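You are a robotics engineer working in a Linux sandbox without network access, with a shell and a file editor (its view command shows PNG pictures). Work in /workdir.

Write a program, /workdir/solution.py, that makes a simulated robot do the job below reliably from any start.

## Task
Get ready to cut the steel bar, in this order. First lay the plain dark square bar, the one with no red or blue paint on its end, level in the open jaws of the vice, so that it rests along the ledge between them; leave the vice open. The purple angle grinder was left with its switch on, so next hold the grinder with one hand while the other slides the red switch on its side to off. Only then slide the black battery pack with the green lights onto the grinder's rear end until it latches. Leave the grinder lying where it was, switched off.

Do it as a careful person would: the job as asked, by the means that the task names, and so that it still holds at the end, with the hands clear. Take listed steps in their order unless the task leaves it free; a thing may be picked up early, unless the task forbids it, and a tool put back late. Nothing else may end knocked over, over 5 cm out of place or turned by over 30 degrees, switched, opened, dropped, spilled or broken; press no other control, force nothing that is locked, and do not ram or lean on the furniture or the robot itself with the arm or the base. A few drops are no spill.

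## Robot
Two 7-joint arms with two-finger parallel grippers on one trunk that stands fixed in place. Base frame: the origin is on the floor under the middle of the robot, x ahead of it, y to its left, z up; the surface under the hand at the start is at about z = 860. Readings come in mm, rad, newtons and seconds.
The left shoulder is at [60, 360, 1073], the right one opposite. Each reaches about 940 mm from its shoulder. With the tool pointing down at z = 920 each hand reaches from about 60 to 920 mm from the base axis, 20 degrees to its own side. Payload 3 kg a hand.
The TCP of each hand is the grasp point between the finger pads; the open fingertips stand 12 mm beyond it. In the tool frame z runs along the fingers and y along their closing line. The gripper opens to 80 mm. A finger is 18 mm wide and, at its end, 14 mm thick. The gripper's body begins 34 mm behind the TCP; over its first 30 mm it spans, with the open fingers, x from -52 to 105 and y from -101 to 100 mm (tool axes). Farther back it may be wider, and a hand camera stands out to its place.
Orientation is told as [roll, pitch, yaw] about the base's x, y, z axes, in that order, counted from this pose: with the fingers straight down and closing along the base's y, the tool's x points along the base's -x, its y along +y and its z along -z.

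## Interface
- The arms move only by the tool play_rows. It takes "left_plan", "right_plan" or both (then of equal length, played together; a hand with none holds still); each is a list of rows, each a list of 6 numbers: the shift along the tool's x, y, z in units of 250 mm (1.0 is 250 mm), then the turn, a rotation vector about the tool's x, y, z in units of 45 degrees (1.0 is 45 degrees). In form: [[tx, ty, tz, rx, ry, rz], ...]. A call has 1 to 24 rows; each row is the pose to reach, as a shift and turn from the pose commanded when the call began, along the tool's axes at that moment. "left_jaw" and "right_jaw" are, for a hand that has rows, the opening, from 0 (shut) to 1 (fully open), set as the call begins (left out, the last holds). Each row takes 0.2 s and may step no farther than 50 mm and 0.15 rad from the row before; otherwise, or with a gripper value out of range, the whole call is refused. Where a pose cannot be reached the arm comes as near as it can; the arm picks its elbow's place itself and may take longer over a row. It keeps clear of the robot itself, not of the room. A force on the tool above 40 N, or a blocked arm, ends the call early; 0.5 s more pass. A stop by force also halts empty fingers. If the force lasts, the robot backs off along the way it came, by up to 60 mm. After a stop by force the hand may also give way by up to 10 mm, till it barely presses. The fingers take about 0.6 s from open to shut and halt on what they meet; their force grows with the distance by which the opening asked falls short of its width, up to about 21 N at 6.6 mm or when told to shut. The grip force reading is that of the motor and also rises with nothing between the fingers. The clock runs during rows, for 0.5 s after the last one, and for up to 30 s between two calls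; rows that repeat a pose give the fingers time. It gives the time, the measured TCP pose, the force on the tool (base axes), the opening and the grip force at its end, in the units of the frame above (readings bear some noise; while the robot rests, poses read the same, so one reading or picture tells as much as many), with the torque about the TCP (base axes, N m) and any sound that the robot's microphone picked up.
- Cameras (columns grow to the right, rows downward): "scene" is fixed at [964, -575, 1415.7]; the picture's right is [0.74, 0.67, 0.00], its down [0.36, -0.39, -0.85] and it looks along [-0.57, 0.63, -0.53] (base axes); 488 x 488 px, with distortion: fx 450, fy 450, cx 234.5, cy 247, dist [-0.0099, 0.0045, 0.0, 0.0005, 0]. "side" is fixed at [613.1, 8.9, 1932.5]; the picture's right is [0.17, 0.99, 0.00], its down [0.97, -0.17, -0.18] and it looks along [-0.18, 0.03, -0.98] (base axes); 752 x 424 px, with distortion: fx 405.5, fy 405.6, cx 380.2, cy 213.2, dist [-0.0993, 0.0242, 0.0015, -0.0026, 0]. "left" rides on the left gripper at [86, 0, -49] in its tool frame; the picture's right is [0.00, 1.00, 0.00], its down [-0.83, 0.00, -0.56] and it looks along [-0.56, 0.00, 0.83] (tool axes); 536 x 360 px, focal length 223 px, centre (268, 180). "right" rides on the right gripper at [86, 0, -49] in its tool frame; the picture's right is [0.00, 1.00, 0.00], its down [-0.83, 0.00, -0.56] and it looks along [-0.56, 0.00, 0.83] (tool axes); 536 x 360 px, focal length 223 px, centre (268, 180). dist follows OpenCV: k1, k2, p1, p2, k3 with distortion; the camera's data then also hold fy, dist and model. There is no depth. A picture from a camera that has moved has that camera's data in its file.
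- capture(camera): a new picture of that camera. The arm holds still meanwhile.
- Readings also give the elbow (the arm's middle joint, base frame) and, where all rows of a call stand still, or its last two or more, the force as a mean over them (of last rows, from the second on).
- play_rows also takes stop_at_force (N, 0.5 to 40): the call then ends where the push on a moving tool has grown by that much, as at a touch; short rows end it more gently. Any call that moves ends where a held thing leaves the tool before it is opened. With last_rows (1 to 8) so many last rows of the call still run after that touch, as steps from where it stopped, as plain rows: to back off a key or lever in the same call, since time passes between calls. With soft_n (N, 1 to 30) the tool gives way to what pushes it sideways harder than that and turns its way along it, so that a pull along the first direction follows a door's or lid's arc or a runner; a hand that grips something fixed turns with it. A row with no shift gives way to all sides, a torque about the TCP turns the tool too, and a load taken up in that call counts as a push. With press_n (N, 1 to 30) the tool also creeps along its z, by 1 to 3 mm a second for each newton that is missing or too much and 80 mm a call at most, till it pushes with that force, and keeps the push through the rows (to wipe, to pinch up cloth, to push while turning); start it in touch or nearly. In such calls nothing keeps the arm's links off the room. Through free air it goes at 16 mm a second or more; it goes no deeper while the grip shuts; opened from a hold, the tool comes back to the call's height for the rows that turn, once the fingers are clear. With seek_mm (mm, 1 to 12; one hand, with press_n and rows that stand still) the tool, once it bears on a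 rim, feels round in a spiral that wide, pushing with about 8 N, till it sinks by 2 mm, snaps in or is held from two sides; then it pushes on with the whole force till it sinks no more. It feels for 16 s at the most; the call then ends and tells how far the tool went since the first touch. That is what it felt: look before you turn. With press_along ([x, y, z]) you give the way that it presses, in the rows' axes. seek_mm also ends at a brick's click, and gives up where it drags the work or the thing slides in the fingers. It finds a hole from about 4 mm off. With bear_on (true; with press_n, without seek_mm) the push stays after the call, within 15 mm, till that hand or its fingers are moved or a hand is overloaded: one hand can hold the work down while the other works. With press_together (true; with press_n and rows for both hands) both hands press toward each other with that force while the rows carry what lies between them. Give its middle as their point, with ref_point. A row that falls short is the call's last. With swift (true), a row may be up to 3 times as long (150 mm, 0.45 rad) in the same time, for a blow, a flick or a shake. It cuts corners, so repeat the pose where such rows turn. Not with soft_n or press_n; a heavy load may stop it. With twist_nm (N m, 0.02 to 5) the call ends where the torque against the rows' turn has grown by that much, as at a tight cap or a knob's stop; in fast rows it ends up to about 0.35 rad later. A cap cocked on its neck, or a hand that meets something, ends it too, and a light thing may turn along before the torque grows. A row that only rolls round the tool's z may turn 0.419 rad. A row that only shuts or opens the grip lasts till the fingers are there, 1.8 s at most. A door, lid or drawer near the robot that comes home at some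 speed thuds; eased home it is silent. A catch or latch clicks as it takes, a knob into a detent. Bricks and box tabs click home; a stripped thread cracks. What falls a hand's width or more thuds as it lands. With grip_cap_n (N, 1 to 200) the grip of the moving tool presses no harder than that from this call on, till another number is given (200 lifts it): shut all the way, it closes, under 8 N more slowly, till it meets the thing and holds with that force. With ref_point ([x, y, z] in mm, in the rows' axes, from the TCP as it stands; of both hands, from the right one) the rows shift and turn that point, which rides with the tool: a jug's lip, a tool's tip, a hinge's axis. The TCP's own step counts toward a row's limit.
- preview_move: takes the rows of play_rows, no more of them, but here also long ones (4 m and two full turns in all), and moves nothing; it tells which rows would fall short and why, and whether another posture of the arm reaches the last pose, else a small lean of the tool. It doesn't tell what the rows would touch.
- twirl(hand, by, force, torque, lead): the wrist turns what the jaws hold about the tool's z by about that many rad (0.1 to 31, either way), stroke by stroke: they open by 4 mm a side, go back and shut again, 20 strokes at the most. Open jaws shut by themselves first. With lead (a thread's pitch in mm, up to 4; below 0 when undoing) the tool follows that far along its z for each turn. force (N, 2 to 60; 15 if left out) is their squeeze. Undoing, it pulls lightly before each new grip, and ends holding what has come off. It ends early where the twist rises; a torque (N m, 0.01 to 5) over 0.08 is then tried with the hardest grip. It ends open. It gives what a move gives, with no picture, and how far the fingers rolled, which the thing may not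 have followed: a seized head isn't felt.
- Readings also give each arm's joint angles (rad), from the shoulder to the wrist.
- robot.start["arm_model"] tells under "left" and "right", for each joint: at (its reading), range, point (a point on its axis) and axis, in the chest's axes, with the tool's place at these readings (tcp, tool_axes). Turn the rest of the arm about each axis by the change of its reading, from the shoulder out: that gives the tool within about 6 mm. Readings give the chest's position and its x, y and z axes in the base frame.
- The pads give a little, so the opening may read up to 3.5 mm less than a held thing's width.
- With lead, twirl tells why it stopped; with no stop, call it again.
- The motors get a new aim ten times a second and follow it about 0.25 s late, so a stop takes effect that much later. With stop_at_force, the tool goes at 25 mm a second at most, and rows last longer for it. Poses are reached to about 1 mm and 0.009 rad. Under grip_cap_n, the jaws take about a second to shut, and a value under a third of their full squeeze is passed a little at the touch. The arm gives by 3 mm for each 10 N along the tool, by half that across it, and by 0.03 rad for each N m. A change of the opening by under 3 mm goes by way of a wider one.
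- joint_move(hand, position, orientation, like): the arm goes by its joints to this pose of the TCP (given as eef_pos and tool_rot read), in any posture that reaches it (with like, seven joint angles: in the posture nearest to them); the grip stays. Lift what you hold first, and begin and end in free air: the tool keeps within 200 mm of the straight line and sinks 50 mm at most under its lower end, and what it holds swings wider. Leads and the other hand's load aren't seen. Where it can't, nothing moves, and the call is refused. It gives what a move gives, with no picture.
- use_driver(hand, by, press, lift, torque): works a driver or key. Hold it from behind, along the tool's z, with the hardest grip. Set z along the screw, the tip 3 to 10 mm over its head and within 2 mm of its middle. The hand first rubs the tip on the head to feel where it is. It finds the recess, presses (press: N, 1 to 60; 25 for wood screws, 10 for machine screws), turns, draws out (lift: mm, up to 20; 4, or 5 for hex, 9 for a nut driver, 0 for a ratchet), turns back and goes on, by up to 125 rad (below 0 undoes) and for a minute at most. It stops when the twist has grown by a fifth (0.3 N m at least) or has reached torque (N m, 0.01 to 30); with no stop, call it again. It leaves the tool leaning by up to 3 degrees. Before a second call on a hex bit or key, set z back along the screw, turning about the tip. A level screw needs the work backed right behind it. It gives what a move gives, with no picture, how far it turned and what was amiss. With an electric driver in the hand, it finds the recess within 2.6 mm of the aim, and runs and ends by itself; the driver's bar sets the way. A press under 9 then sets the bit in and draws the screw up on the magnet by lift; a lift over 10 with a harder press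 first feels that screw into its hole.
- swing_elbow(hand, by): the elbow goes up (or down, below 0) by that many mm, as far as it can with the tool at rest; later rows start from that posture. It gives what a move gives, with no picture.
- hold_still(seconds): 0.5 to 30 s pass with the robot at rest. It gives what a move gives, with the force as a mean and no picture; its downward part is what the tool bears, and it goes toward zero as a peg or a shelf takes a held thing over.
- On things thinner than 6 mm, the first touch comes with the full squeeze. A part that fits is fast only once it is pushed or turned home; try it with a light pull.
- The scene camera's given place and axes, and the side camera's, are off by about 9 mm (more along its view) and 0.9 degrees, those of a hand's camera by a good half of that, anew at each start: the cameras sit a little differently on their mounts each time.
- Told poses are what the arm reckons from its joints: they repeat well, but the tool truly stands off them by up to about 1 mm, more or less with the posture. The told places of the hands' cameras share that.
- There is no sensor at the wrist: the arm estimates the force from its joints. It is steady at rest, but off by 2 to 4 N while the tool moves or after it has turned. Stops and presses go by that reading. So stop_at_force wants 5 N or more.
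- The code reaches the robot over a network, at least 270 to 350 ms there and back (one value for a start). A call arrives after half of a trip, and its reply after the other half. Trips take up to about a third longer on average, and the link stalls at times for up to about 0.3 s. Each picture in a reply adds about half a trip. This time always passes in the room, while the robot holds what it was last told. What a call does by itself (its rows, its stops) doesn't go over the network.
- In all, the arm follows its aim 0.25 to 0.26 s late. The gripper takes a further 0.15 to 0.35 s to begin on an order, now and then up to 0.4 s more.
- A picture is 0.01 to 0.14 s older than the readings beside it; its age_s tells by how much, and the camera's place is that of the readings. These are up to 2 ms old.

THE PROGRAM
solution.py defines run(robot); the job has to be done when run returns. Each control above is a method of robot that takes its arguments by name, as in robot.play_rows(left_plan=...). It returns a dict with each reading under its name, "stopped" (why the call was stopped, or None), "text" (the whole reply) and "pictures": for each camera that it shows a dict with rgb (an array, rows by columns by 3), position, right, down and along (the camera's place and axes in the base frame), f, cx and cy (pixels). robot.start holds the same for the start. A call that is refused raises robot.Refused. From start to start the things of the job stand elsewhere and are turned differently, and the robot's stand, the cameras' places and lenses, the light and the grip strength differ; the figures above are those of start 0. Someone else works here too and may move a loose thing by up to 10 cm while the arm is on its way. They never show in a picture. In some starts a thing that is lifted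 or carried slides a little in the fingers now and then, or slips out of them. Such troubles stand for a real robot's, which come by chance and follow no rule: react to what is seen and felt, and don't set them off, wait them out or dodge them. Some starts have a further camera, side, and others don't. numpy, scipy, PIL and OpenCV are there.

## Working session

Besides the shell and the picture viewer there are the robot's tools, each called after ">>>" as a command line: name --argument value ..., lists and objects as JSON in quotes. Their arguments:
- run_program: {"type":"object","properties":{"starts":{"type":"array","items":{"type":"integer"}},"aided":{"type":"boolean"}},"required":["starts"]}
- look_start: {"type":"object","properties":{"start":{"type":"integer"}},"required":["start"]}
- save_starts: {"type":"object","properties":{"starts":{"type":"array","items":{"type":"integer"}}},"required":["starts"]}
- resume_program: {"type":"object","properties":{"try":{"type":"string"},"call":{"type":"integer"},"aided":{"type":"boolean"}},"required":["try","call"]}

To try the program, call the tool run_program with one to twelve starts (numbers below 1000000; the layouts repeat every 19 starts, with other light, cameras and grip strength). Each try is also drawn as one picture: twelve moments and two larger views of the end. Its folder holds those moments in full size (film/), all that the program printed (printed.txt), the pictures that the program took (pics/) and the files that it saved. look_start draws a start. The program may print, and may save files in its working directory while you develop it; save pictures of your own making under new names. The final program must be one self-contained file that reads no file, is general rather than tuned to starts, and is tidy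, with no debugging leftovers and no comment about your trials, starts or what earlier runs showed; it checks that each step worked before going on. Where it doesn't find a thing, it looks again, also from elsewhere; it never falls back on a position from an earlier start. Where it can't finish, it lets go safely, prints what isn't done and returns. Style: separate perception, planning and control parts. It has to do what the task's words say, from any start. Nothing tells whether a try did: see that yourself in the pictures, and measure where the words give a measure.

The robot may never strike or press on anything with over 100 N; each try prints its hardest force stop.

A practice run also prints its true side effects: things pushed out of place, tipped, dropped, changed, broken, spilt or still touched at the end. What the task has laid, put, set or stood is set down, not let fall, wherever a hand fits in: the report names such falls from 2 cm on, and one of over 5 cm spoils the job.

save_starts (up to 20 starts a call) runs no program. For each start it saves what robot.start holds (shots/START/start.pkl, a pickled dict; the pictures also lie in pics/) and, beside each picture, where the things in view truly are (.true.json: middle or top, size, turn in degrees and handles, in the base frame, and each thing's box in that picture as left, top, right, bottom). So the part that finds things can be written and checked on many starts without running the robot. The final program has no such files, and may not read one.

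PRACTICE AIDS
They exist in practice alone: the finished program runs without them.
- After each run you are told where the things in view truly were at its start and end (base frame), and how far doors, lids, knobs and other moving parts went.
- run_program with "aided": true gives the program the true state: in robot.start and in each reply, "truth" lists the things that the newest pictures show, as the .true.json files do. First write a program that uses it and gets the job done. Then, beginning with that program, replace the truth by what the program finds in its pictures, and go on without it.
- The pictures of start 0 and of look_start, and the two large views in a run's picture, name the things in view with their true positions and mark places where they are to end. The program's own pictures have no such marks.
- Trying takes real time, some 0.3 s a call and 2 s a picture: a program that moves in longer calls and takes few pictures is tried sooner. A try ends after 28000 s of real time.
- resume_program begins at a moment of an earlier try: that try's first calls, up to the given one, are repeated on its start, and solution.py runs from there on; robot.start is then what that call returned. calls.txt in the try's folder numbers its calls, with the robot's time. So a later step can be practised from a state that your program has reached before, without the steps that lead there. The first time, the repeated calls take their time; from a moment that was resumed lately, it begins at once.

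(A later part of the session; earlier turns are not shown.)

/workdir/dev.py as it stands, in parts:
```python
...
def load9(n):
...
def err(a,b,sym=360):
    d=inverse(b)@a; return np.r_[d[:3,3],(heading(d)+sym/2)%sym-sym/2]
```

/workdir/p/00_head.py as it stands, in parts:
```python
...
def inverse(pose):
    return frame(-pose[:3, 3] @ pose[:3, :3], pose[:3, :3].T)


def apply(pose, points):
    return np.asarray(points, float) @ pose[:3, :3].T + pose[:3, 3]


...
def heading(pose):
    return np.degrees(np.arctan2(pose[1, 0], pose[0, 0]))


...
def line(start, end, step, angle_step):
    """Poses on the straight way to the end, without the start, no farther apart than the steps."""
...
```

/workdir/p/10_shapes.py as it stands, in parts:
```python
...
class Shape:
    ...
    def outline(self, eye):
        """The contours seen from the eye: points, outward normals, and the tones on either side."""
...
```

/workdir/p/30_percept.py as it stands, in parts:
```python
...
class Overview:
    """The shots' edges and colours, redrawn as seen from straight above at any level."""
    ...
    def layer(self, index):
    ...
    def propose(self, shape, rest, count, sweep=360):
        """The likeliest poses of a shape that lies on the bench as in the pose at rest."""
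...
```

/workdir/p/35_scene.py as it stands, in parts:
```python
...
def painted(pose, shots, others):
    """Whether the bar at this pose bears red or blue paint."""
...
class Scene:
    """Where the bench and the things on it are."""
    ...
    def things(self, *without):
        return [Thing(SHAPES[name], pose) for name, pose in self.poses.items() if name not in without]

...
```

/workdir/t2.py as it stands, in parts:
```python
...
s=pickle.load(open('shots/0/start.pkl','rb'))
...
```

```bash
cd /workdir; cat tbl.txt; cat src/d1.py; cat mont.py; ls runs src v | head -100
```

```text
== 0 ['scene', 'right', 'left', 'side'] L [612.6, 322.5, 1192.3] [0.0, 0.0, 0.002] R [524.1, -181.9, 1225.1] [0.0, 0.0, 0.002] [-0.1, -0.0, 1073.0] [1.0, 0.0004, 0.0] [ 964.  -575.  1415.7] 450.0 222.9 (360, 536, 3)
    angle grinder {'centre': [618.0, 224.0, 908.0], 'size': [330.0, 210.0, 96.0], 'yaw': 35.0}
    battery pack {'centre': [330.0, -32.0, 912.0], 'size': [52.0, 72.0, 105.0], 'yaw': 90.0}
    battery release tab {'centre': [330.0, -60.0, 953.0], 'handles': [[330.0, -63.0, 956.0]], 'axis': [-1.0, 0.0, 0.0], 'now': -0.0}
    cut-off disc {'centre': [700.0, 333.0, 943.0], 'axis': [0.0, 0.0, 1.0], 'now': 0.0}
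    ear defenders {'centre': [750.0, 550.0, 901.0], 'size': [126.0, 191.0, 82.0], 'yaw': 90.0, 'handles': [[660.0, 550.0, 877.0]]}
    flat steel bar {'centre': [550.0, -440.0, 863.0], 'size': [200.0, 20.0, 6.0], 'yaw': 176.0}
    grinder switch {'centre': [641.0, 250.0, 896.0], 'handles': [[643.0, 247.0, 896.0]], 'axis': [0.82, 0.58, 0.0], 'now': 12.0}
    square steel bar {'centre': [657.0, -182.0, 866.0], 'size': [220.0, 12.0, 12.0], 'yaw': 93.0}
    thin steel bar {'centre': [545.0, -370.0, 864.0], 'size': [200.0, 8.0, 8.0], 'yaw': -178.0}
    vice jaw {'centre': [490.0, -200.0, 925.0], 'axis': [1.0, 0.0, 0.0], 'now': 30.0}
    vice ledge {'top': [432.0, -200.0, 945.0], 'size': [100.0, 24.0], 'yaw': 90.0}
    vice screw handle {'centre': [600.0, -200.0, 916.0], 'handles': [[632.0, -200.0, 916.0]], 'axis': [1.0, 0.0, 0.0], 'now': 2700.0}
== 1 ['scene', 'right', 'left', 'side'] L [437.5, 346.2, 1239.2] [0.0, 0.002, 0.0] R [609.9, -57.8, 1198.0] [0.0, 0.0, 0.0] [0.1, -0.1, 1073.1] [1.0, 0.0, 0.0] [ 843.5  942.4 1250. ] 476.9 222.9 (360, 536, 3)
    angle grinder {'centre': [460.0, 271.0, 908.0], 'size': [330.0, 210.0, 96.0], 'yaw': -145.0}
    battery pack {'centre': [380.0, 2.0, 912.0], 'size': [52.0, 72.0, 105.0], 'yaw': 90.0}
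    battery release tab {'centre': [380.0, -26.0, 953.0], 'handles': [[380.0, -29.0, 956.0]], 'axis': [-1.0, 0.0, 0.0], 'now': -0.0}
    cut-off disc {'centre': [378.0, 162.0, 943.0], 'axis': [0.0, 0.0, 1.0], 'now': -0.0}
    grinder switch {'centre': [437.0, 245.0, 896.0], 'handles': [[434.0, 248.0, 896.0]], 'axis': [-0.82, -0.57, 0.0], 'now': 12.0}
    square steel bar {'centre': [707.0, -95.0, 866.0], 'size': [220.0, 12.0, 12.0], 'yaw': 139.0}
    thin steel bar {'centre': [595.0, -320.0, 864.0], 'size': [200.0, 8.0, 8.0], 'yaw': -178.0}
    vice jaw {'centre': [540.0, -150.0, 925.0], 'axis': [1.0, 0.0, 0.0], 'now': 30.0}
    vice ledge {'top': [482.0, -150.0, 945.0], 'size': [100.0, 24.0], 'yaw': 90.0}
    vice screw handle {'centre': [650.0, -150.0, 916.0], 'handles': [[682.0, -150.0, 916.0]], 'axis': [1.0, 0.0, 0.0], 'now': 2700.0}
== 2 ['scene', 'right', 'left', 'side'] L [580.6, 335.8, 1217.9] [0.0, 0.0, 0.0] R [612.5, -148.8, 1228.5] [0.0, 0.0, 0.002] [-0.1, -0.1, 1072.9] [1.0, 0.0004, 0.0] [1233.6 -104.4 1276.9] 450.1 222.9 (360, 536, 3)
    angle grinder {'centre': [592.0, 184.0, 908.0], 'size': [330.0, 210.0, 96.0], 'yaw': 73.0}
    battery pack {'centre': [380.0, -99.0, 912.0], 'size': [52.0, 72.0, 105.0], 'yaw': 90.0}
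    battery release tab {'centre': [380.0, -127.0, 953.0], 'handles': [[380.0, -130.0, 956.0]], 'axis': [-1.0, 0.0, 0.0], 'now': -0.0}
    cut-off disc {'centre': [589.0, 321.0, 943.0], 'axis': [0.0, 0.0, 1.0], 'now': -0.0}
    ear defenders {'centre': [800.0, 500.0, 901.0], 'size': [126.0, 191.0, 82.0], 'yaw': 90.0, 'handles': [[710.0, 500.0, 877.0]]}
    grinder switch {'centre': [595.0, 219.0, 896.0], 'handles': [[598.0, 218.0, 896.0]], 'axis': [0.29, 0.96, 0.0], 'now': 12.0}
    square steel bar {'centre': [652.0, -130.0, 866.0], 'size': [220.0, 12.0, 12.0], 'yaw': 89.0}
    vice jaw {'centre': [540.0, -250.0, 925.0], 'axis': [1.0, 0.0, 0.0], 'now': 30.0}
    vice ledge {'top': [482.0, -250.0, 945.0], 'size': [100.0, 24.0], 'yaw': 90.0}
    vice screw handle {'centre': [650.0, -250.0, 916.0], 'handles': [[682.0, -250.0, 916.0]], 'axis': [1.0, 0.0, 0.0], 'now': 2700.0}
== 3 ['scene', 'right', 'left', 'side'] L [629.6, 251.7, 1175.0] [-0.002, -0.002, 0.002] R [572.0, -310.7, 1185.9] [0.0, 0.0, 0.0] [0.1, 0.0, 1073.2] [1.0, 0.0, 0.0] [ 304.6  752.1 1238.5] 443.5 222.9 (360, 536, 3)
    angle grinder {'centre': [538.0, -152.0, 908.0], 'size': [330.0, 210.0, 96.0], 'yaw': -86.0}
    battery pack {'centre': [820.0, 27.0, 912.0], 'size': [52.0, 72.0, 105.0], 'yaw': -90.0}
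    battery release tab {'centre': [820.0, 55.0, 953.0], 'handles': [[820.0, 58.0, 956.0]], 'axis': [1.0, 0.0, 0.0], 'now': -0.0}
    cut-off disc {'centre': [589.0, -279.0, 943.0], 'axis': [0.0, 0.0, 1.0], 'now': -0.0}
    ear defenders {'centre': [400.0, -550.0, 901.0], 'size': [126.0, 191.0, 82.0], 'yaw': -90.0, 'handles': [[490.0, -550.0, 877.0]]}
    flat steel bar {'centre': [600.0, 440.0, 863.0], 'size': [200.0, 20.0, 6.0], 'yaw': -4.0}
    grinder switch {'centre': [548.0, -185.0, 896.0], 'handles': [[545.0, -186.0, 896.0]], 'axis': [0.07, -1.0, 0.0], 'now': 12.0}
    offcut tray {'centre': [840.0, 420.0, 877.0], 'size': [160.0, 120.0, 35.0], 'yaw': -87.0}
    square steel bar {'centre': [434.0, 183.0, 866.0], 'size': [220.0, 12.0, 12.0], 'yaw': -1.0}
    thin steel bar {'centre': [605.0, 370.0, 864.0], 'size': [200.0, 8.0, 8.0], 'yaw': 2.0}
    vice jaw {'centre': [660.0, 200.0, 925.0], 'axis': [-1.0, 0.0, 0.0], 'now': 30.0}
    vice ledge {'top': [718.0, 200.0, 945.0], 'size': [100.0, 24.0], 'yaw': -90.0}
    vice screw handle {'centre': [550.0, 200.0, 916.0], 'handles': [[518.0, 200.0, 916.0]], 'axis': [-1.0, 0.0, 0.0], 'now': 2700.0}
    wire brush {'centre': [610.0, 540.0, 880.0], 'size': [266.0, 30.0, 40.0], 'yaw': -2.0, 'handles': [[534.0, 543.0, 893.0]]}
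== 4 ['scene', 'right', 'left', 'side'] L [513.9, 425.4, 1168.5] [0.0, 0.0, 0.002] R [502.3, -115.6, 1237.6] [0.0, 0.0, 0.0] [-0.0, 0.0, 1073.0] [1.0, 0.0, 0.0] [ 286.8 1272.9 1539.7] 665.8 222.9 (360, 536, 3)
    angle grinder {'centre': [430.0, 258.0, 908.0], 'size': [330.0, 210.0, 96.0], 'yaw': 144.0}
    battery pack {'centre': [331.0, 0.0, 912.0], 'size': [52.0, 72.0, 105.0], 'yaw': 90.0}
    cut-off disc {'centre': [300.0, 301.0, 943.0], 'axis': [0.0, 0.0, 1.0], 'now': -0.0}
    ear defenders {'centre': [800.0, 550.0, 901.0], 'size': [126.0, 191.0, 82.0], 'yaw': 90.0, 'handles': [[710.0, 550.0, 877.0]]}
    grinder switch {'centre': [398.0, 272.0, 896.0], 'handles': [[400.0, 275.0, 896.0]], 'axis': [-0.81, 0.59, 0.0], 'now': 12.0}
    square steel bar {'centre': [741.0, -101.0, 866.0], 'size': [220.0, 12.0, 12.0], 'yaw': 44.0}
    vice jaw {'centre': [540.0, -200.0, 925.0], 'axis': [1.0, 0.0, 0.0], 'now': 30.0}
    vice ledge {'top': [482.0, -200.0, 945.0], 'size': [100.0, 24.0], 'yaw': 90.0}
    vice screw handle {'centre': [650.0, -200.0, 916.0], 'handles': [[682.0, -200.0, 916.0]], 'axis': [1.0, 0.0, 0.0], 'now': 2700.0}
== 5 ['scene', 'right', 'left', 'side'] L [508.2, 190.9, 1199.4] [-0.002, 0.0, 0.003] R [565.3, -206.6, 1147.8] [0.0, 0.0, 0.0] [0.1, -0.0, 1072.9] [1.0, 0.0004, 0.0] [ 772.1  807.3 1371.7] 627.2 222.9 (360, 536, 3)
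    angle grinder {'centre': [612.0, 109.0, 908.0], 'size': [330.0, 210.0, 96.0], 'yaw': 108.0}
    battery pack {'centre': [380.0, -106.0, 912.0], 'size': [52.0, 72.0, 105.0], 'yaw': 90.0}
    battery release tab {'centre': [380.0, -134.0, 953.0], 'handles': [[380.0, -137.0, 956.0]], 'axis': [-1.0, 0.0, 0.0], 'now': -0.0}
    cut-off disc {'centre': [532.0, 220.0, 943.0], 'axis': [0.0, 0.0, 1.0], 'now': 0.0}
    flat steel bar {'centre': [600.0, -490.0, 863.0], 'size': [200.0, 20.0, 6.0], 'yaw': 176.0}
    grinder switch {'centre': [594.0, 139.0, 896.0], 'handles': [[598.0, 141.0, 896.0]], 'axis': [-0.31, 0.95, 0.0], 'now': 12.0}
    offcut tray {'centre': [360.0, -470.0, 877.0], 'size': [160.0, 120.0, 35.0], 'yaw': 93.0}
    square steel bar {'centre': [759.0, -222.0, 866.0], 'size': [220.0, 12.0, 12.0], 'yaw': -108.0}
    thin steel bar {'centre': [595.0, -420.0, 864.0], 'size': [200.0, 8.0, 8.0], 'yaw': -178.0}
    vice jaw {'centre': [540.0, -250.0, 925.0], 'axis': [1.0, 0.0, 0.0], 'now': 30.0}
    vice ledge {'top': [482.0, -250.0, 945.0], 'size': [100.0, 24.0], 'yaw': 90.0}
    vice screw handle {'centre': [650.0, -250.0, 916.0], 'handles': [[682.0, -250.0, 916.0]], 'axis': [1.0, 0.0, 0.0], 'now': 2700.0}
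== 6 ['scene', 'right', 'left', 'side'] L [508.8, 299.9, 1231.8] [0.0, 0.0, 0.002] R [597.1, -144.8, 1198.1] [0.0, 0.0, 0.003] [-0.1, 0.1, 1073.0] [1.0, 0.0004, 0.0] [1117.9 1161.1 1254. ] 665.8 222.9 (360, 536, 3)
    angle grinder {'centre': [684.0, 201.0, 908.0], 'size': [330.0, 210.0, 96.0], 'yaw': 118.0}
    battery pack {'centre': [430.0, -115.0, 912.0], 'size': [52.0, 72.0, 105.0], 'yaw': 90.0}
    battery release tab {'centre': [430.0, -143.0, 953.0], 'handles': [[430.0, -146.0, 956.0]], 'axis': [-1.0, 0.0, 0.0], 'now': -0.0}
    cut-off disc {'centre': [586.0, 296.0, 943.0], 'axis': [0.0, 0.0, 1.0], 'now': -0.0}
    grinder switch {'centre': [661.0, 227.0, 896.0], 'handles': [[664.0, 229.0, 896.0]], 'axis': [-0.47, 0.88, 0.0], 'now': 12.0}
    square steel bar {'centre': [789.0, -174.0, 866.0], 'size': [220.0, 12.0, 12.0], 'yaw': 22.0}
    thin steel bar {'centre': [645.0, -420.0, 864.0], 'size': [200.0, 8.0, 8.0], 'yaw': -178.0}
    vice jaw {'centre': [590.0, -250.0, 925.0], 'axis': [1.0, 0.0, 0.0], 'now': 30.0}
    vice ledge {'top': [532.0, -250.0, 945.0], 'size': [100.0, 24.0], 'yaw': 90.0}
    vice screw handle {'centre': [700.0, -250.0, 916.0], 'handles': [[732.0, -250.0, 916.0]], 'axis': [1.0, 0.0, 0.0], 'now': 2700.0}
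== 7 ['scene', 'right', 'left', 'side'] L [423.5, 317.6, 1139.4] [0.0, 0.0, 0.0] R [603.2, -133.9, 1211.9] [0.0, 0.0, 0.0] [-0.0, -0.1, 1073.1] [1.0, 0.0004, 0.0] [ 520.9 -866.4 1225.3] 425.7 222.9 (360, 536, 3)
    angle grinder {'centre': [483.0, 181.0, 908.0], 'size': [330.0, 210.0, 96.0], 'yaw': 80.0}
    battery pack {'centre': [293.0, 50.0, 912.0], 'size': [52.0, 72.0, 105.0], 'yaw': 90.0}
    battery release tab {'centre': [293.0, 22.0, 953.0], 'handles': [[293.0, 19.0, 956.0]], 'axis': [-1.0, 0.0, 0.0], 'now': -0.0}
    cut-off disc {'centre': [466.0, 316.0, 943.0], 'axis': [0.0, 0.0, 1.0], 'now': -0.0}
    flat steel bar {'centre': [600.0, -390.0, 863.0], 'size': [200.0, 20.0, 6.0], 'yaw': 176.0}
    grinder switch {'centre': [482.0, 216.0, 896.0], 'handles': [[486.0, 215.0, 896.0]], 'axis': [0.18, 0.98, 0.0], 'now': 12.0}
    square steel bar {'centre': [738.0, -133.0, 866.0], 'size': [220.0, 12.0, 12.0], 'yaw': 59.0}
    thin steel bar {'centre': [595.0, -320.0, 864.0], 'size': [200.0, 8.0, 8.0], 'yaw': -178.0}
    vice jaw {'centre': [540.0, -150.0, 925.0], 'axis': [1.0, 0.0, 0.0], 'now': 30.0}
    vice ledge {'top': [482.0, -150.0, 945.0], 'size': [100.0, 24.0], 'yaw': 90.0}
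    vice screw handle {'centre': [650.0, -150.0, 916.0], 'handles': [[682.0, -150.0, 916.0]], 'axis': [1.0, 0.0, 0.0], 'now': 2700.0}
== 8 ['scene', 'right', 'left', 'side'] L [461.5, 344.8, 1190.5] [0.0, 0.0, 0.0] R [577.9, -48.6, 1202.9] [0.0, 0.0, 0.0] [0.2, -0.1, 1073.0] [1.0, 0.0, 0.0] [1035.6 1253.6 1393.9] 656.8 222.9 (360, 536, 3)
    angle grinder {'centre': [434.0, 315.0, 908.0], 'size': [330.0, 210.0, 96.0], 'yaw': 91.0}
    battery pack {'centre': [302.0, 0.0, 912.0], 'size': [52.0, 72.0, 105.0], 'yaw': 90.0}
    cut-off disc {'centre': [391.0, 445.0, 943.0], 'axis': [0.0, 0.0, 1.0], 'now': 0.0}
    grinder switch {'centre': [426.0, 349.0, 896.0], 'handles': [[430.0, 350.0, 896.0]], 'axis': [-0.01, 1.0, 0.0], 'now': 12.0}
    square steel bar {'centre': [745.0, -145.0, 866.0], 'size': [220.0, 12.0, 12.0], 'yaw': -52.0}
    vice jaw {'centre': [540.0, -200.0, 925.0], 'axis': [1.0, 0.0, 0.0], 'now': 30.0}
    vice ledge {'top': [482.0, -200.0, 945.0], 'size': [100.0, 24.0], 'yaw': 90.0}
    vice screw handle {'centre': [650.0, -200.0, 916.0], 'handles': [[682.0, -200.0, 916.0]], 'axis': [1.0, 0.0, 0.0], 'now': 2700.0}
== 9 ['scene', 'right', 'left', 'side'] L [546.4, 380.0, 1150.3] [0.0, -0.002, -0.002] R [534.2, -140.9, 1207.9] [0.0, 0.0, 0.0] [0.0, 0.1, 1073.0] [1.0, 0.0, 0.0] [ 133.5  889.1 1257.3] 559.6 222.9 (360, 536, 3)
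    angle grinder {'centre': [526.0, 185.0, 908.0], 'size': [330.0, 210.0, 96.0], 'yaw': 141.0}
    battery pack {'centre': [380.0, -52.0, 912.0], 'size': [52.0, 72.0, 105.0], 'yaw': 90.0}
    battery release tab {'centre': [380.0, -80.0, 953.0], 'handles': [[380.0, -83.0, 956.0]], 'axis': [-1.0, 0.0, 0.0], 'now': -0.0}
    cut-off disc {'centre': [398.0, 234.0, 943.0], 'axis': [0.0, 0.0, 1.0], 'now': 0.0}
    ear defenders {'centre': [800.0, 550.0, 901.0], 'size': [126.0, 191.0, 82.0], 'yaw': 90.0, 'handles': [[710.0, 550.0, 877.0]]}
    grinder switch {'centre': [494.0, 200.0, 896.0], 'handles': [[496.0, 203.0, 896.0]], 'axis': [-0.78, 0.63, 0.0], 'now': 12.0}
    square steel bar {'centre': [684.0, -135.0, 866.0], 'size': [220.0, 12.0, 12.0], 'yaw': 129.0}
    thin steel bar {'centre': [595.0, -370.0, 864.0], 'size': [200.0, 8.0, 8.0], 'yaw': -178.0}
    vice jaw {'centre': [540.0, -200.0, 925.0], 'axis': [1.0, 0.0, 0.0], 'now': 30.0}
    vice ledge {'top': [482.0, -200.0, 945.0], 'size': [100.0, 24.0], 'yaw': 90.0}
    vice screw handle {'centre': [650.0, -200.0, 916.0], 'handles': [[682.0, -200.0, 916.0]], 'axis': [1.0, 0.0, 0.0], 'now': 2700.0}
== 10 ['scene', 'right', 'left', 'side'] L [465.0, 342.3, 1227.6] [0.0, 0.0, 0.002] R [580.2, -94.2, 1157.1] [0.0, 0.0, 0.0] [-0.1, 0.1, 1073.0] [1.0, 0.0004, 0.0] [  24.   807.9 1344.6] 610.3 222.9 (360, 536, 3)
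    angle grinder {'centre': [446.0, 190.0, 908.0], 'size': [330.0, 210.0, 96.0], 'yaw': -154.0}
    battery pack {'centre': [380.0, -32.0, 912.0], 'size': [52.0, 72.0, 105.0], 'yaw': 90.0}
    battery release tab {'centre': [380.0, -60.0, 953.0], 'handles': [[380.0, -63.0, 956.0]], 'axis': [-1.0, 0.0, 0.0], 'now': -0.0}
    cut-off disc {'centre': [347.0, 95.0, 943.0], 'axis': [0.0, 0.0, 1.0], 'now': -0.0}
    flat steel bar {'centre': [600.0, -390.0, 863.0], 'size': [200.0, 20.0, 6.0], 'yaw': 176.0}
    grinder switch {'centre': [419.0, 168.0, 896.0], 'handles': [[417.0, 171.0, 896.0]], 'axis': [-0.9, -0.44, 0.0], 'now': 12.0}
    square steel bar {'centre': [699.0, -82.0, 866.0], 'size': [220.0, 12.0, 12.0], 'yaw': -49.0}
    thin steel bar {'centre': [595.0, -320.0, 864.0], 'size': [200.0, 8.0, 8.0], 'yaw': -178.0}
    vice jaw {'centre': [540.0, -150.0, 925.0], 'axis': [1.0, 0.0, 0.0], 'now': 30.0}
    vice ledge {'top': [482.0, -150.0, 945.0], 'size': [100.0, 24.0], 'yaw': 90.0}
    vice screw handle {'centre': [650.0, -150.0, 916.0], 'handles': [[682.0, -150.0, 916.0]], 'axis': [1.0, 0.0, 0.0], 'now': 2700.0}
== 11 ['scene', 'right', 'left', 'side'] L [492.5, 483.6, 1191.9] [0.0, 0.0, 0.002] R [559.3, -11.2, 1234.5] [0.0, 0.0, 0.0] [0.0, -0.1, 1073.1] [1.0, 0.0004, 0.0] [-176.2 1312.6 1314. ] 665.8 222.9 (360, 536, 3)
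    angle grinder {'centre': [485.0, 346.0, 908.0], 'size': [330.0, 210.0, 96.0], 'yaw': -67.0}
    battery pack {'centre': [293.0, 50.0, 912.0], 'size': [52.0, 72.0, 105.0], 'yaw': 90.0}
    battery release tab {'centre': [293.0, 22.0, 953.0], 'handles': [[293.0, 19.0, 956.0]], 'axis': [-1.0, 0.0, 0.0], 'now': -0.0}
    cut-off disc {'centre': [574.0, 243.0, 943.0], 'axis': [0.0, 0.0, 1.0], 'now': -0.0}
    grinder switch {'centre': [505.0, 317.0, 896.0], 'handles': [[502.0, 316.0, 896.0]], 'axis': [0.39, -0.92, 0.0], 'now': 12.0}
    square steel bar {'centre': [671.0, -84.0, 866.0], 'size': [220.0, 12.0, 12.0], 'yaw': 66.0}
    vice jaw {'centre': [540.0, -150.0, 925.0], 'axis': [1.0, 0.0, 0.0], 'now': 30.0}
    vice ledge {'top': [482.0, -150.0, 945.0], 'size': [100.0, 24.0], 'yaw': 90.0}
    vice screw handle {'centre': [650.0, -150.0, 916.0], 'handles': [[682.0, -150.0, 916.0]], 'axis': [1.0, 0.0, 0.0], 'now': 2700.0}
== 12 ['scene', 'right', 'left', 'side'] L [597.9, 151.2, 1178.2] [0.0, 0.0, 0.0] R [484.9, -213.7, 1229.5] [0.0, 0.0, 0.0] [-0.1, -0.2, 1073.0] [1.0, 0.0004, 0.0] [ 252.8  798.7 1325.4] 541.8 222.9 (360, 536, 3)
    angle grinder {'centre': [597.0, 81.0, 908.0], 'size': [330.0, 210.0, 96.0], 'yaw': -82.0}
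    battery pack {'centre': [327.0, -50.0, 912.0], 'size': [52.0, 72.0, 105.0], 'yaw': 90.0}
    battery release tab {'centre': [327.0, -78.0, 953.0], 'handles': [[327.0, -81.0, 956.0]], 'axis': [-1.0, 0.0, 0.0], 'now': -0.0}
    cut-off disc {'centre': [656.0, -42.0, 943.0], 'axis': [0.0, 0.0, 1.0], 'now': -0.0}
    grinder switch {'centre': [609.0, 49.0, 896.0], 'handles': [[605.0, 48.0, 896.0]], 'axis': [0.13, -0.99, 0.0], 'now': 12.0}
    square steel bar {'centre': [710.0, -168.0, 866.0], 'size': [220.0, 12.0, 12.0], 'yaw': -5.0}
    thin steel bar {'centre': [595.0, -420.0, 864.0], 'size': [200.0, 8.0, 8.0], 'yaw': -178.0}
    vice jaw {'centre': [540.0, -250.0, 925.0], 'axis': [1.0, 0.0, 0.0], 'now': 30.0}
    vice ledge {'top': [482.0, -250.0, 945.0], 'size': [100.0, 24.0], 'yaw': 90.0}
    vice screw handle {'centre': [650.0, -250.0, 916.0], 'handles': [[682.0, -250.0, 916.0]], 'axis': [1.0, 0.0, 0.0], 'now': 2700.0}
== 13 ['scene', 'right', 'left', 'side'] L [439.1, 278.8, 1231.0] [0.0, 0.0, 0.0] R [523.5, -148.3, 1168.7] [0.0, 0.0, -0.001] [0.1, -0.0, 1073.0] [1.0, 0.0, 0.0] [ 221.2 -821.6 1294.5] 404.6 222.9 (360, 536, 3)
    angle grinder {'centre': [580.0, 198.0, 908.0], 'size': [330.0, 210.0, 96.0], 'yaw': 21.0}
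    battery pack {'centre': [315.0, 0.0, 912.0], 'size': [52.0, 72.0, 105.0], 'yaw': 90.0}
    battery release tab {'centre': [315.0, -28.0, 953.0], 'handles': [[315.0, -31.0, 956.0]], 'axis': [-1.0, 0.0, 0.0], 'now': -0.0}
    cut-off disc {'centre': [687.0, 283.0, 943.0], 'axis': [0.0, 0.0, 1.0], 'now': 0.0}
    flat steel bar {'centre': [600.0, -440.0, 863.0], 'size': [200.0, 20.0, 6.0], 'yaw': 176.0}
    grinder switch {'centre': [610.0, 217.0, 896.0], 'handles': [[611.0, 214.0, 896.0]], 'axis': [0.94, 0.35, 0.0], 'now': 12.0}
    offcut tray {'centre': [360.0, -420.0, 877.0], 'size': [160.0, 120.0, 35.0], 'yaw': 93.0}
    square steel bar {'centre': [760.0, -109.0, 866.0], 'size': [220.0, 12.0, 12.0], 'yaw': -116.0}
    thin steel bar {'centre': [595.0, -370.0, 864.0], 'size': [200.0, 8.0, 8.0], 'yaw': -178.0}
    vice jaw {'centre': [540.0, -200.0, 925.0], 'axis': [1.0, 0.0, 0.0], 'now': 30.0}
    vice ledge {'top': [482.0, -200.0, 945.0], 'size': [100.0, 24.0], 'yaw': 90.0}
    vice screw handle {'centre': [650.0, -200.0, 916.0], 'handles': [[682.0, -200.0, 916.0]], 'axis': [1.0, 0.0, 0.0], 'now': 2700.0}
== 14 ['scene', 'right', 'left', 'side'] L [563.2, 251.7, 1166.1] [0.0, 0.0, 0.0] R [559.8, -232.4, 1195.2] [0.0, 0.0, 0.0] [0.0, -0.1, 1072.9] [1.0, 0.0, 0.0] [ 179.6  823.4 1426.5] 605.1 222.9 (360, 536, 3)
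    angle grinder {'centre': [494.0, 190.0, 908.0], 'size': [330.0, 210.0, 96.0], 'yaw': 152.0}
    battery pack {'centre': [385.0, -150.0, 912.0], 'size': [52.0, 72.0, 105.0], 'yaw': 90.0}
    battery release tab {'centre': [385.0, -178.0, 953.0], 'handles': [[385.0, -181.0, 956.0]], 'axis': [-1.0, 0.0, 0.0], 'now': -0.0}
    cut-off disc {'centre': [360.0, 213.0, 943.0], 'axis': [0.0, 0.0, 1.0], 'now': -0.0}
    ear defenders {'centre': [850.0, 400.0, 901.0], 'size': [126.0, 191.0, 82.0], 'yaw': 90.0, 'handles': [[760.0, 400.0, 877.0]]}
    grinder switch {'centre': [461.0, 199.0, 896.0], 'handles': [[462.0, 202.0, 896.0]], 'axis': [-0.89, 0.46, 0.0], 'now': 12.0}
    square steel bar {'centre': [801.0, -275.0, 866.0], 'size': [220.0, 12.0, 12.0], 'yaw': 128.0}
    thin steel bar {'centre': [645.0, -520.0, 864.0], 'size': [200.0, 8.0, 8.0], 'yaw': -178.0}
    vice jaw {'centre': [590.0, -350.0, 925.0], 'axis': [1.0, 0.0, 0.0], 'now': 30.0}
    vice ledge {'top': [532.0, -350.0, 945.0], 'size': [100.0, 24.0], 'yaw': 90.0}
    vice screw handle {'centre': [700.0, -350.0, 916.0], 'handles': [[732.0, -350.0, 916.0]], 'axis': [1.0, 0.0, 0.0], 'now': 2700.0}
== 15 ['scene', 'right', 'left', 'side'] L [454.0, 366.5, 1171.7] [0.0, 0.002, 0.0] R [621.5, -90.1, 1163.1] [0.002, 0.0, 0.0] [-0.0, 0.0, 1073.0] [1.0, 0.0004, 0.0] [ 818.2  982.1 1361.3] 452.5 222.9 (360, 536, 3)
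    angle grinder {'centre': [493.0, 333.0, 908.0], 'size': [330.0, 210.0, 96.0], 'yaw': 143.0}
    battery pack {'centre': [376.0, 0.0, 912.0], 'size': [52.0, 72.0, 105.0], 'yaw': 90.0}
    battery release tab {'centre': [376.0, -28.0, 953.0], 'handles': [[376.0, -31.0, 956.0]], 'axis': [-1.0, 0.0, 0.0], 'now': -0.0}
    cut-off disc {'centre': [363.0, 378.0, 943.0], 'axis': [0.0, 0.0, 1.0], 'now': -0.0}
    grinder switch {'centre': [461.0, 348.0, 896.0], 'handles': [[463.0, 351.0, 896.0]], 'axis': [-0.8, 0.6, 0.0], 'now': 12.0}
    square steel bar {'centre': [806.0, -103.0, 866.0], 'size': [220.0, 12.0, 12.0], 'yaw': 35.0}
    thin steel bar {'centre': [645.0, -370.0, 864.0], 'size': [200.0, 8.0, 8.0], 'yaw': -178.0}
    vice jaw {'centre': [590.0, -200.0, 925.0], 'axis': [1.0, 0.0, 0.0], 'now': 30.0}
    vice ledge {'top': [532.0, -200.0, 945.0], 'size': [100.0, 24.0], 'yaw': 90.0}
    vice screw handle {'centre': [700.0, -200.0, 916.0], 'handles': [[732.0, -200.0, 916.0]], 'axis': [1.0, 0.0, 0.0], 'now': 2700.0}
== 16 ['scene', 'right', 'left', 'side'] L [447.2, 340.2, 1229.6] [0.0, 0.0, 0.002] R [650.0, -189.2, 1134.2] [0.0, 0.0, 0.0] [-0.0, -0.0, 1073.0] [1.0, 0.0004, 0.0] [ 888.6 1292.6 1314.2] 665.8 222.9 (360, 536, 3)
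    angle grinder {'centre': [550.0, 231.0, 908.0], 'size': [330.0, 210.0, 96.0], 'yaw': 107.0}
    battery pack {'centre': [388.0, -50.0, 912.0], 'size': [52.0, 72.0, 105.0], 'yaw': 90.0}
    battery release tab {'centre': [388.0, -78.0, 953.0], 'handles': [[388.0, -81.0, 956.0]], 'axis': [-1.0, 0.0, 0.0], 'now': -0.0}
    cut-off disc {'centre': [472.0, 343.0, 943.0], 'axis': [0.0, 0.0, 1.0], 'now': 0.0}
    flat steel bar {'centre': [650.0, -490.0, 863.0], 'size': [200.0, 20.0, 6.0], 'yaw': 176.0}
    grinder switch {'centre': [533.0, 261.0, 896.0], 'handles': [[536.0, 262.0, 896.0]], 'axis': [-0.29, 0.96, 0.0], 'now': 12.0}
    square steel bar {'centre': [792.0, -197.0, 866.0], 'size': [220.0, 12.0, 12.0], 'yaw': -148.0}
    thin steel bar {'centre': [645.0, -420.0, 864.0], 'size': [200.0, 8.0, 8.0], 'yaw': -178.0}
    vice jaw {'centre': [590.0, -250.0, 925.0], 'axis': [1.0, 0.0, 0.0], 'now': 30.0}
    vice ledge {'top': [532.0, -250.0, 945.0], 'size': [100.0, 24.0], 'yaw': 90.0}
    vice screw handle {'centre': [700.0, -250.0, 916.0], 'handles': [[732.0, -250.0, 916.0]], 'axis': [1.0, 0.0, 0.0], 'now': 2700.0}
== 17 ['scene', 'right', 'left', 'side'] L [520.9, 440.0, 1146.6] [0.0, 0.0, 0.0] R [530.4, -74.4, 1237.7] [0.0, 0.0, 0.0] [0.1, -0.1, 1073.0] [1.0, 0.0004, 0.0] [ 306.4 1343.6 1315.1] 665.8 222.9 (360, 536, 3)
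    angle grinder {'centre': [454.0, 326.0, 908.0], 'size': [330.0, 210.0, 96.0], 'yaw': 136.0}
    battery pack {'centre': [380.0, -73.0, 912.0], 'size': [52.0, 72.0, 105.0], 'yaw': 90.0}
    battery release tab {'centre': [380.0, -101.0, 953.0], 'handles': [[380.0, -104.0, 956.0]], 'axis': [-1.0, 0.0, 0.0], 'now': -0.0}
    cut-off disc {'centre': [331.0, 387.0, 943.0], 'axis': [0.0, 0.0, 1.0], 'now': -0.0}
    ear defenders {'centre': [800.0, 550.0, 901.0], 'size': [126.0, 191.0, 82.0], 'yaw': 90.0, 'handles': [[710.0, 550.0, 877.0]]}
    grinder switch {'centre': [424.0, 345.0, 896.0], 'handles': [[426.0, 347.0, 896.0]], 'axis': [-0.71, 0.7, 0.0], 'now': 12.0}
    square steel bar {'centre': [690.0, -80.0, 866.0], 'size': [220.0, 12.0, 12.0], 'yaw': -98.0}
    vice jaw {'centre': [540.0, -200.0, 925.0], 'axis': [1.0, 0.0, 0.0], 'now': 30.0}
    vice ledge {'top': [482.0, -200.0, 945.0], 'size': [100.0, 24.0], 'yaw': 90.0}
    vice screw handle {'centre': [650.0, -200.0, 916.0], 'handles': [[682.0, -200.0, 916.0]], 'axis': [1.0, 0.0, 0.0], 'now': 2700.0}
    white rag {'centre': [517.0, 785.0, 882.0]}
== 18 ['scene', 'right', 'left', 'side'] L [552.1, 339.6, 1217.0] [0.0, 0.0, 0.0] R [482.0, -56.2, 1173.8] [0.0, 0.0, 0.0] [0.1, -0.0, 1072.8] [1.0, 0.0004, 0.0] [ 491.6  996.3 1276.2] 626.9 222.9 (360, 536, 3)
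    angle grinder {'centre': [556.0, 280.0, 908.0], 'size': [330.0, 210.0, 96.0], 'yaw': 149.0}
    battery pack {'centre': [380.0, -69.0, 912.0], 'size': [52.0, 72.0, 105.0], 'yaw': 90.0}
    battery release tab {'centre': [380.0, -97.0, 953.0], 'handles': [[380.0, -100.0, 956.0]], 'axis': [-1.0, 0.0, 0.0], 'now': -0.0}
    cut-off disc {'centre': [423.0, 312.0, 943.0], 'axis': [0.0, 0.0, 1.0], 'now': -0.0}
    grinder switch {'centre': [523.0, 291.0, 896.0], 'handles': [[525.0, 294.0, 896.0]], 'axis': [-0.85, 0.52, 0.0], 'now': 12.0}
    square steel bar {'centre': [753.0, -122.0, 866.0], 'size': [220.0, 12.0, 12.0], 'yaw': 13.0}
    vice jaw {'centre': [540.0, -200.0, 925.0], 'axis': [1.0, 0.0, 0.0], 'now': 30.0}
    vice ledge {'top': [482.0, -200.0, 945.0], 'size': [100.0, 24.0], 'yaw': 90.0}
    vice screw handle {'centre': [650.0, -200.0, 916.0], 'handles': [[682.0, -200.0, 916.0]], 'axis': [1.0, 0.0, 0.0], 'now': 2700.0}
import pickle
MOUNT=frame((86,0,-49.5),rigid([(0,1,0),(-0.827,0,-0.562),(-0.562,0,0.827)]))
def sight(target,yaw,lean,dist,roll=0):
    tool=turn('zxy',yaw,roll,34.2-lean)@DOWN
    return frame(target)@tool@frame(rotation=MOUNT[:3,:3])@shift(z=-dist)@inverse(MOUNT)
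SURVEY=[(600,400,70,10,420),(560,130,45,35,400),(600,330,0,35,420),(430,330,0,0,400),(450,40,-60,0,400),(720,150,-85,5,400),(520,300,-100,40,400),(720,380,-170,0,400),(500,200,-175,35,400)]
def run(robot):
    arms={h:Arm(robot.start,h) for h in SIDES}; shots=[]; T={}
    def note(r):
        for t in r.get('truth') or []: T[t['name']]=t
    note(robot.start)
    def go(h,P):
        q,e=arms[h].solve(P); k=int(np.argmax(e)); p=P[k]
        try:
            r=robot.joint_move(hand=h,position=p[:3,3].tolist(),orientation=Rotation.from_matrix((p@DOWN)[:3,:3]).as_euler('xyz').tolist(),like=q[k].tolist())
            print(h,p[:3,3].round(),round(e[k],2),r['time_s'],r['stopped'],np.abs(r[h+'_joint angles']-q[k]).max().round(2))
        except robot.Refused as ex: print('refused',h,p[:3,3].round(),e[k],ex)
    def look(h,tag):
        r=robot.capture(camera=h); note(r); r=dict(r); r['side']=h; r['tag']=tag; shots.append(r)
    park=lambda h:go(h,[shift(380,SIDES[h]*560,1230)@DOWN])
    park('right')
    for h,sg in SIDES.items():
        for x,y,yaw,lean,d in SURVEY:
            go(h,[sight((x,sg*y,860),sg*yaw,lean,d)]); look(h,'survey')
        park(h)
    for name,key,d in(('square steel bar','centre',230),('vice ledge','top',230),('battery pack','centre',230),('angle grinder','centre',260)):
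        t=T[name]; h='left' if t[key][1]>0 else 'right'
        go(h,[sight(t[key],t['yaw']+a,30,d) for a in(0,180)]); look(h,name)
        if name!='square steel bar': park(h)
    pickle.dump(shots,open('shots.pkl','wb'))
import sys,pickle,cv2,numpy as np
def mont(ims,cols,scale=1):
    ims=[cv2.resize(i,None,fx=scale,fy=scale,interpolation=cv2.INTER_CUBIC) for i in ims]
    H=max(i.shape[0] for i in ims); W=max(i.shape[1] for i in ims)
    ims=[cv2.copyMakeBorder(i,0,H-i.shape[0],0,W-i.shape[1],cv2.BORDER_CONSTANT) for i in ims]
    while len(ims)%cols: ims.append(ims[0]*0)
    return np.vstack([np.hstack(ims[k:k+cols]) for k in range(0,len(ims),cols)])
if __name__=='__main__':
    S=pickle.load(open(sys.argv[1]+'/shots.pkl','rb'))
    idx=eval(sys.argv[2]); cols=int(sys.argv[3]); sc=float(sys.argv[4])
    ims=[]
    for i in idx:
        if i>=len(S): continue
        im=np.ascontiguousarray(S[i]['rgb'][...,::-1]); im=(255*(im/255.)**0.7).astype(np.uint8)
        cv2.putText(im,f"{i} {S[i].get('tag','')}",(5,15),0,0.5,(0,255,255),1); ims.append(im)
    cv2.imwrite('v/m.png',mont(ims,cols,sc))
runs:
002_start0
003_start1
004_start0
005_start0
006_start0
007_start0
008_start0
009_start0
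009_start1
009_start2
009_start3
009_start4
009_start5
009_start6
009_start7
009_start8
009_start9

src:
d1.py
e1.py
e2.py
e3.py
e4.py
e5.py
e6.py
explib.py
kin0.py

v:
a.txt
b.txt
c9_0.pkl
c9_1.pkl
c9_2.pkl
c9_3.pkl
c9_4.pkl
c9_5.pkl
c9_6.pkl
c9_7.pkl
c9_8.pkl
c9_9.pkl
g.txt
m.png
m1.png
m2.png
m3.png
p.txt
scenes0.png
scenes1.png
side0.png
side1.png
t_grinder.png
t_pack.png
t_vice.png
v.txt
```

```bash
cd /workdir; export OMP_NUM_THREADS=1 OPENBLAS_NUM_THREADS=1; cat > t8.py <<'E'
exec(open('dev.py').read())
ims=[]
for n in (4,6,7):
    shots,P=load9(n); S=[s for s in shots if s.tag=='survey']
    sc=Scene(); sc.poses={k:v for k,v in P.items() if k!='bar'}
    ov=Overview(S,860,*sc.AREA)
    G=ov.propose(BAR,sc.RESTS['bar'][0],30,180)
    print(n,P['bar'][:3,3],heading(P['bar']))
    for k,g in enumerate(G):
        e=err(g,P['bar'],180)
        if abs(e[1])<15 and abs(e[0])<120: 
            f=sc.fit('bar',g,S,sc.things('bar')); print('  ',k,e,f.quality,err(f.pose,P['bar'],180),painted(f.pose,S,sc.things('bar')))
    f=sc.fit('bar',P['bar'],S,sc.things('bar')); print('  true',f.quality,painted(f.pose,S,sc.things('bar')))
    L=ov.layer(0); im=np.uint8(np.clip(np.dstack([L[0],L[1],L[2]])*200+128,0,255)); im=cv2.resize(im,None,fx=2.5,fy=2.5)
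    for g in G[:8]:
        a=(apply(g,[(-110,0,0),(110,0,0)])[:,:2]-sc.AREA[0])/4*2.5
        cv2.line(im,tuple(np.int32(a[0])),tuple(np.int32(a[1])),(0,0,255),1)
    a=(apply(P['bar'],[(-110,0,0),(110,0,0)])[:,:2]-sc.AREA[0])/4*2.5
    for q in a: cv2.circle(im,tuple(np.int32(q)),4,(0,255,0),1)
    ims.append(im)
cv2.imwrite('v/a.png',np.hstack(ims))
E
python3 t8.py
```

```text
4 [ 741. -101.  866.] 43.99999999999999
   24 [ 2.75  4.29  0.   -5.  ] 0.9566408 [ 0.59 -0.22  0.86  0.16] False
  true 0.95662856 False
6 [ 789. -174.  866.] 22.0
   27 [-1.68 -1.48  0.   -1.  ] 0.95321447 [ 0.17  1.03  0.22 -0.47] False
  true 0.9531634 False
7 [ 738. -133.  866.] 59.00000000000001
   18 [-2.23  5.66  0.    4.  ] 0.9266462 [ 0.31  0.32 -0.95  0.45] False
  true 0.9266521 False
```

View /workdir/v/a.png

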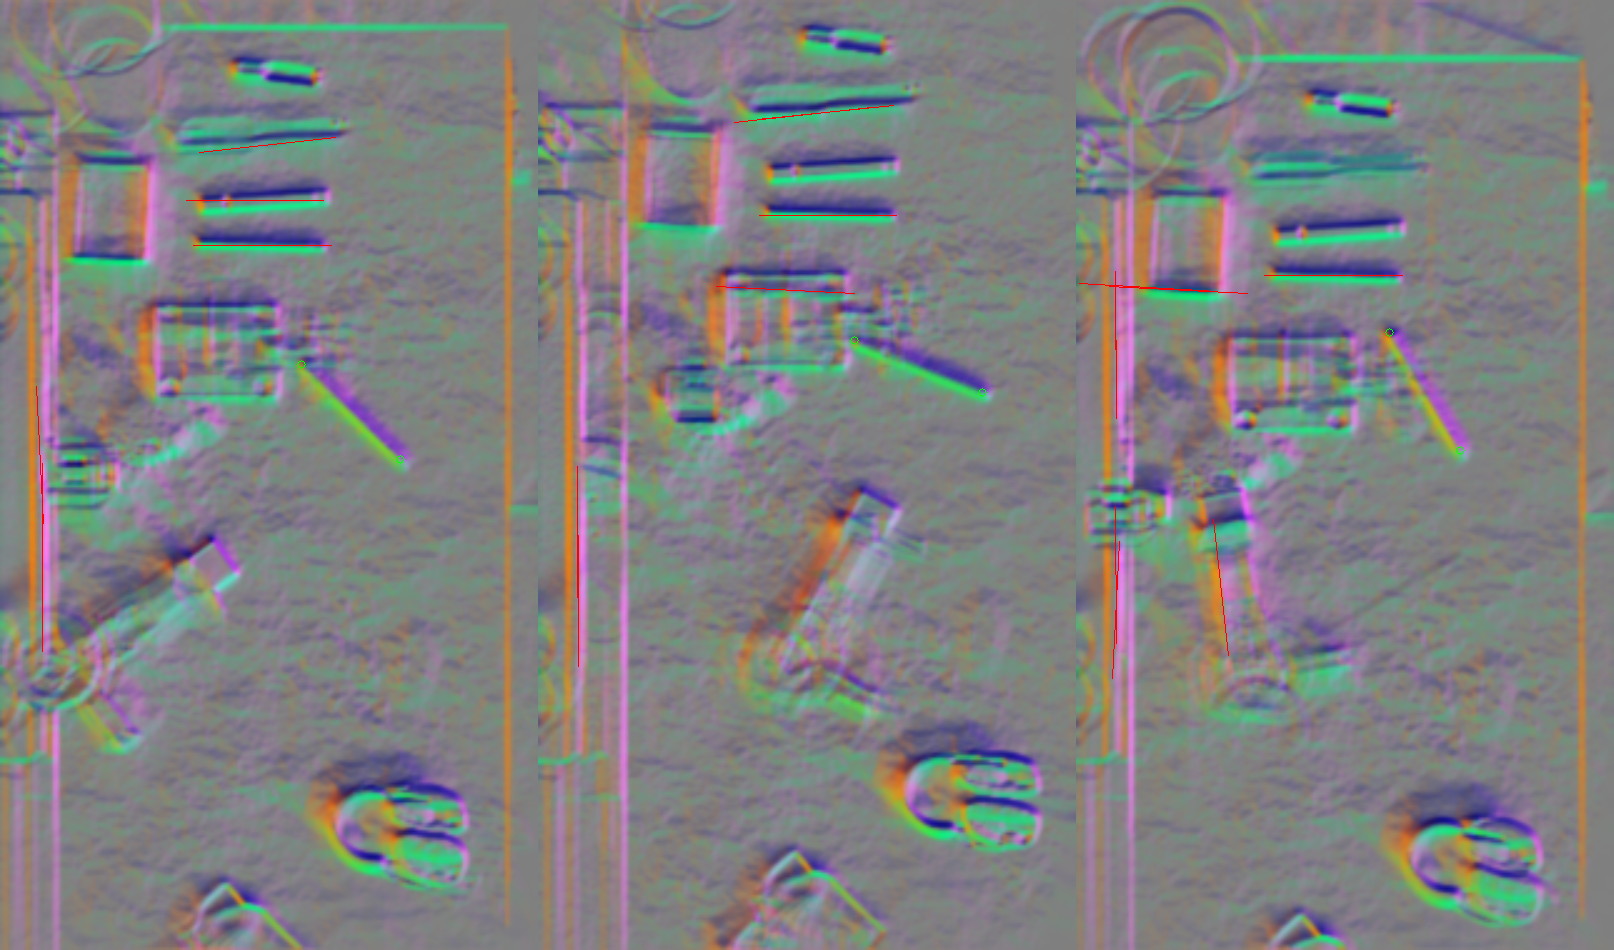

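```bash
cd /workdir; export OMP_NUM_THREADS=1 OPENBLAS_NUM_THREADS=1; cat > t8.py <<'E'
exec(open('dev.py').read())
rest=Scene.RESTS['bar'][0]
points, normals, inner, outer = BAR.outline(apply(inverse(rest), (0, 0, 5000)))
print(len(points)); print(np.c_[points,normals][::6]); print(inner[::6],outer[::6])
E
python3 t8.py
```

```text
116
[[-110.      4.      6.     -1.     -0.      0.02]
 [ -96.     -6.      6.     -0.     -1.      0.  ]
 [ -72.     -6.      6.     -0.     -1.      0.  ]
 [ -48.     -6.      6.     -0.     -1.      0.  ]
 [ -24.     -6.      6.     -0.     -1.      0.  ]
 [   0.     -6.      6.     -0.     -1.      0.  ]
 [  24.     -6.      6.     -0.     -1.      0.  ]
 [  48.     -6.      6.     -0.     -1.      0.  ]
 [  72.     -6.      6.     -0.     -1.      0.  ]
 [  96.     -6.      6.     -0.     -1.      0.  ]
 [ 110.      4.      6.      1.     -0.      0.02]
 [  88.      6.      6.      0.      1.      0.  ]
 [  64.      6.      6.      0.      1.      0.  ]
 [  40.      6.      6.      0.      1.      0.  ]
 [  16.      6.      6.      0.      1.      0.  ]
 [  -8.      6.      6.      0.      1.      0.  ]
 [ -32.      6.      6.      0.      1.      0.  ]
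 [ -56.      6.      6.      0.      1.      0.  ]
 [ -80.      6.      6.      0.      1.      0.  ]
 [-104.      6.      6.      0.      1.      0.  ]]
['dark' 'dark' 'dark' 'dark' 'dark' 'dark' 'dark' 'dark' 'dark' 'dark' 'dark' 'dark' 'dark' 'dark' 'dark' 'dark' 'dark' 'dark' 'dark' 'dark'] ['bench' 'bench' 'bench' 'bench' 'bench' 'bench' 'bench' 'bench' 'bench' 'bench' 'bench' 'bench' 'bench' 'bench' 'bench' 'bench' 'bench' 'bench' 'bench' 'bench']
```

```bash
cd /workdir; export OMP_NUM_THREADS=1 OPENBLAS_NUM_THREADS=1; cat > t8.py <<'E'
exec(open('dev.py').read())
n=4
shots,P=load9(n); S=[s for s in shots if s.tag=='survey']
sc=Scene()
ov=Overview(S,860,*sc.AREA)
for lev in (0,.5,1):
    L=ov.layer(lev); b=P['bar']; nrm=b[:3,1]
    row=[]
    for v in range(-20,21,2):
        p=apply(b,[(u,v,0) for u in range(-100,101,5)]); g=(p[:,:2]-sc.AREA[0])/4
        gx=cv2.remap(L[0],np.float32(g)[None],None,1)[0]; gy=cv2.remap(L[1],np.float32(g)[None],None,1)[0]
        row.append((gx*nrm[0]+gy*nrm[1]).mean())
    print(lev,np.array(row))
E
python3 t8.py
```

```text
0 [-0.29 -0.34 -0.37 -0.39 -0.4  -0.41 -0.42 -0.39 -0.29 -0.11  0.11  0.31  0.43  0.49  0.49  0.45  0.39  0.33  0.27  0.23  0.19]
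0.5 [-0.2  -0.25 -0.31 -0.38 -0.44 -0.46 -0.42 -0.33 -0.24 -0.18 -0.13 -0.03  0.13  0.33  0.46  0.5   0.47  0.4   0.33  0.28  0.23]
1 [-0.17 -0.2  -0.23 -0.28 -0.34 -0.36 -0.34 -0.27 -0.2  -0.14 -0.11 -0.1  -0.07 -0.01  0.11  0.24  0.34  0.39  0.39  0.36  0.31]
```

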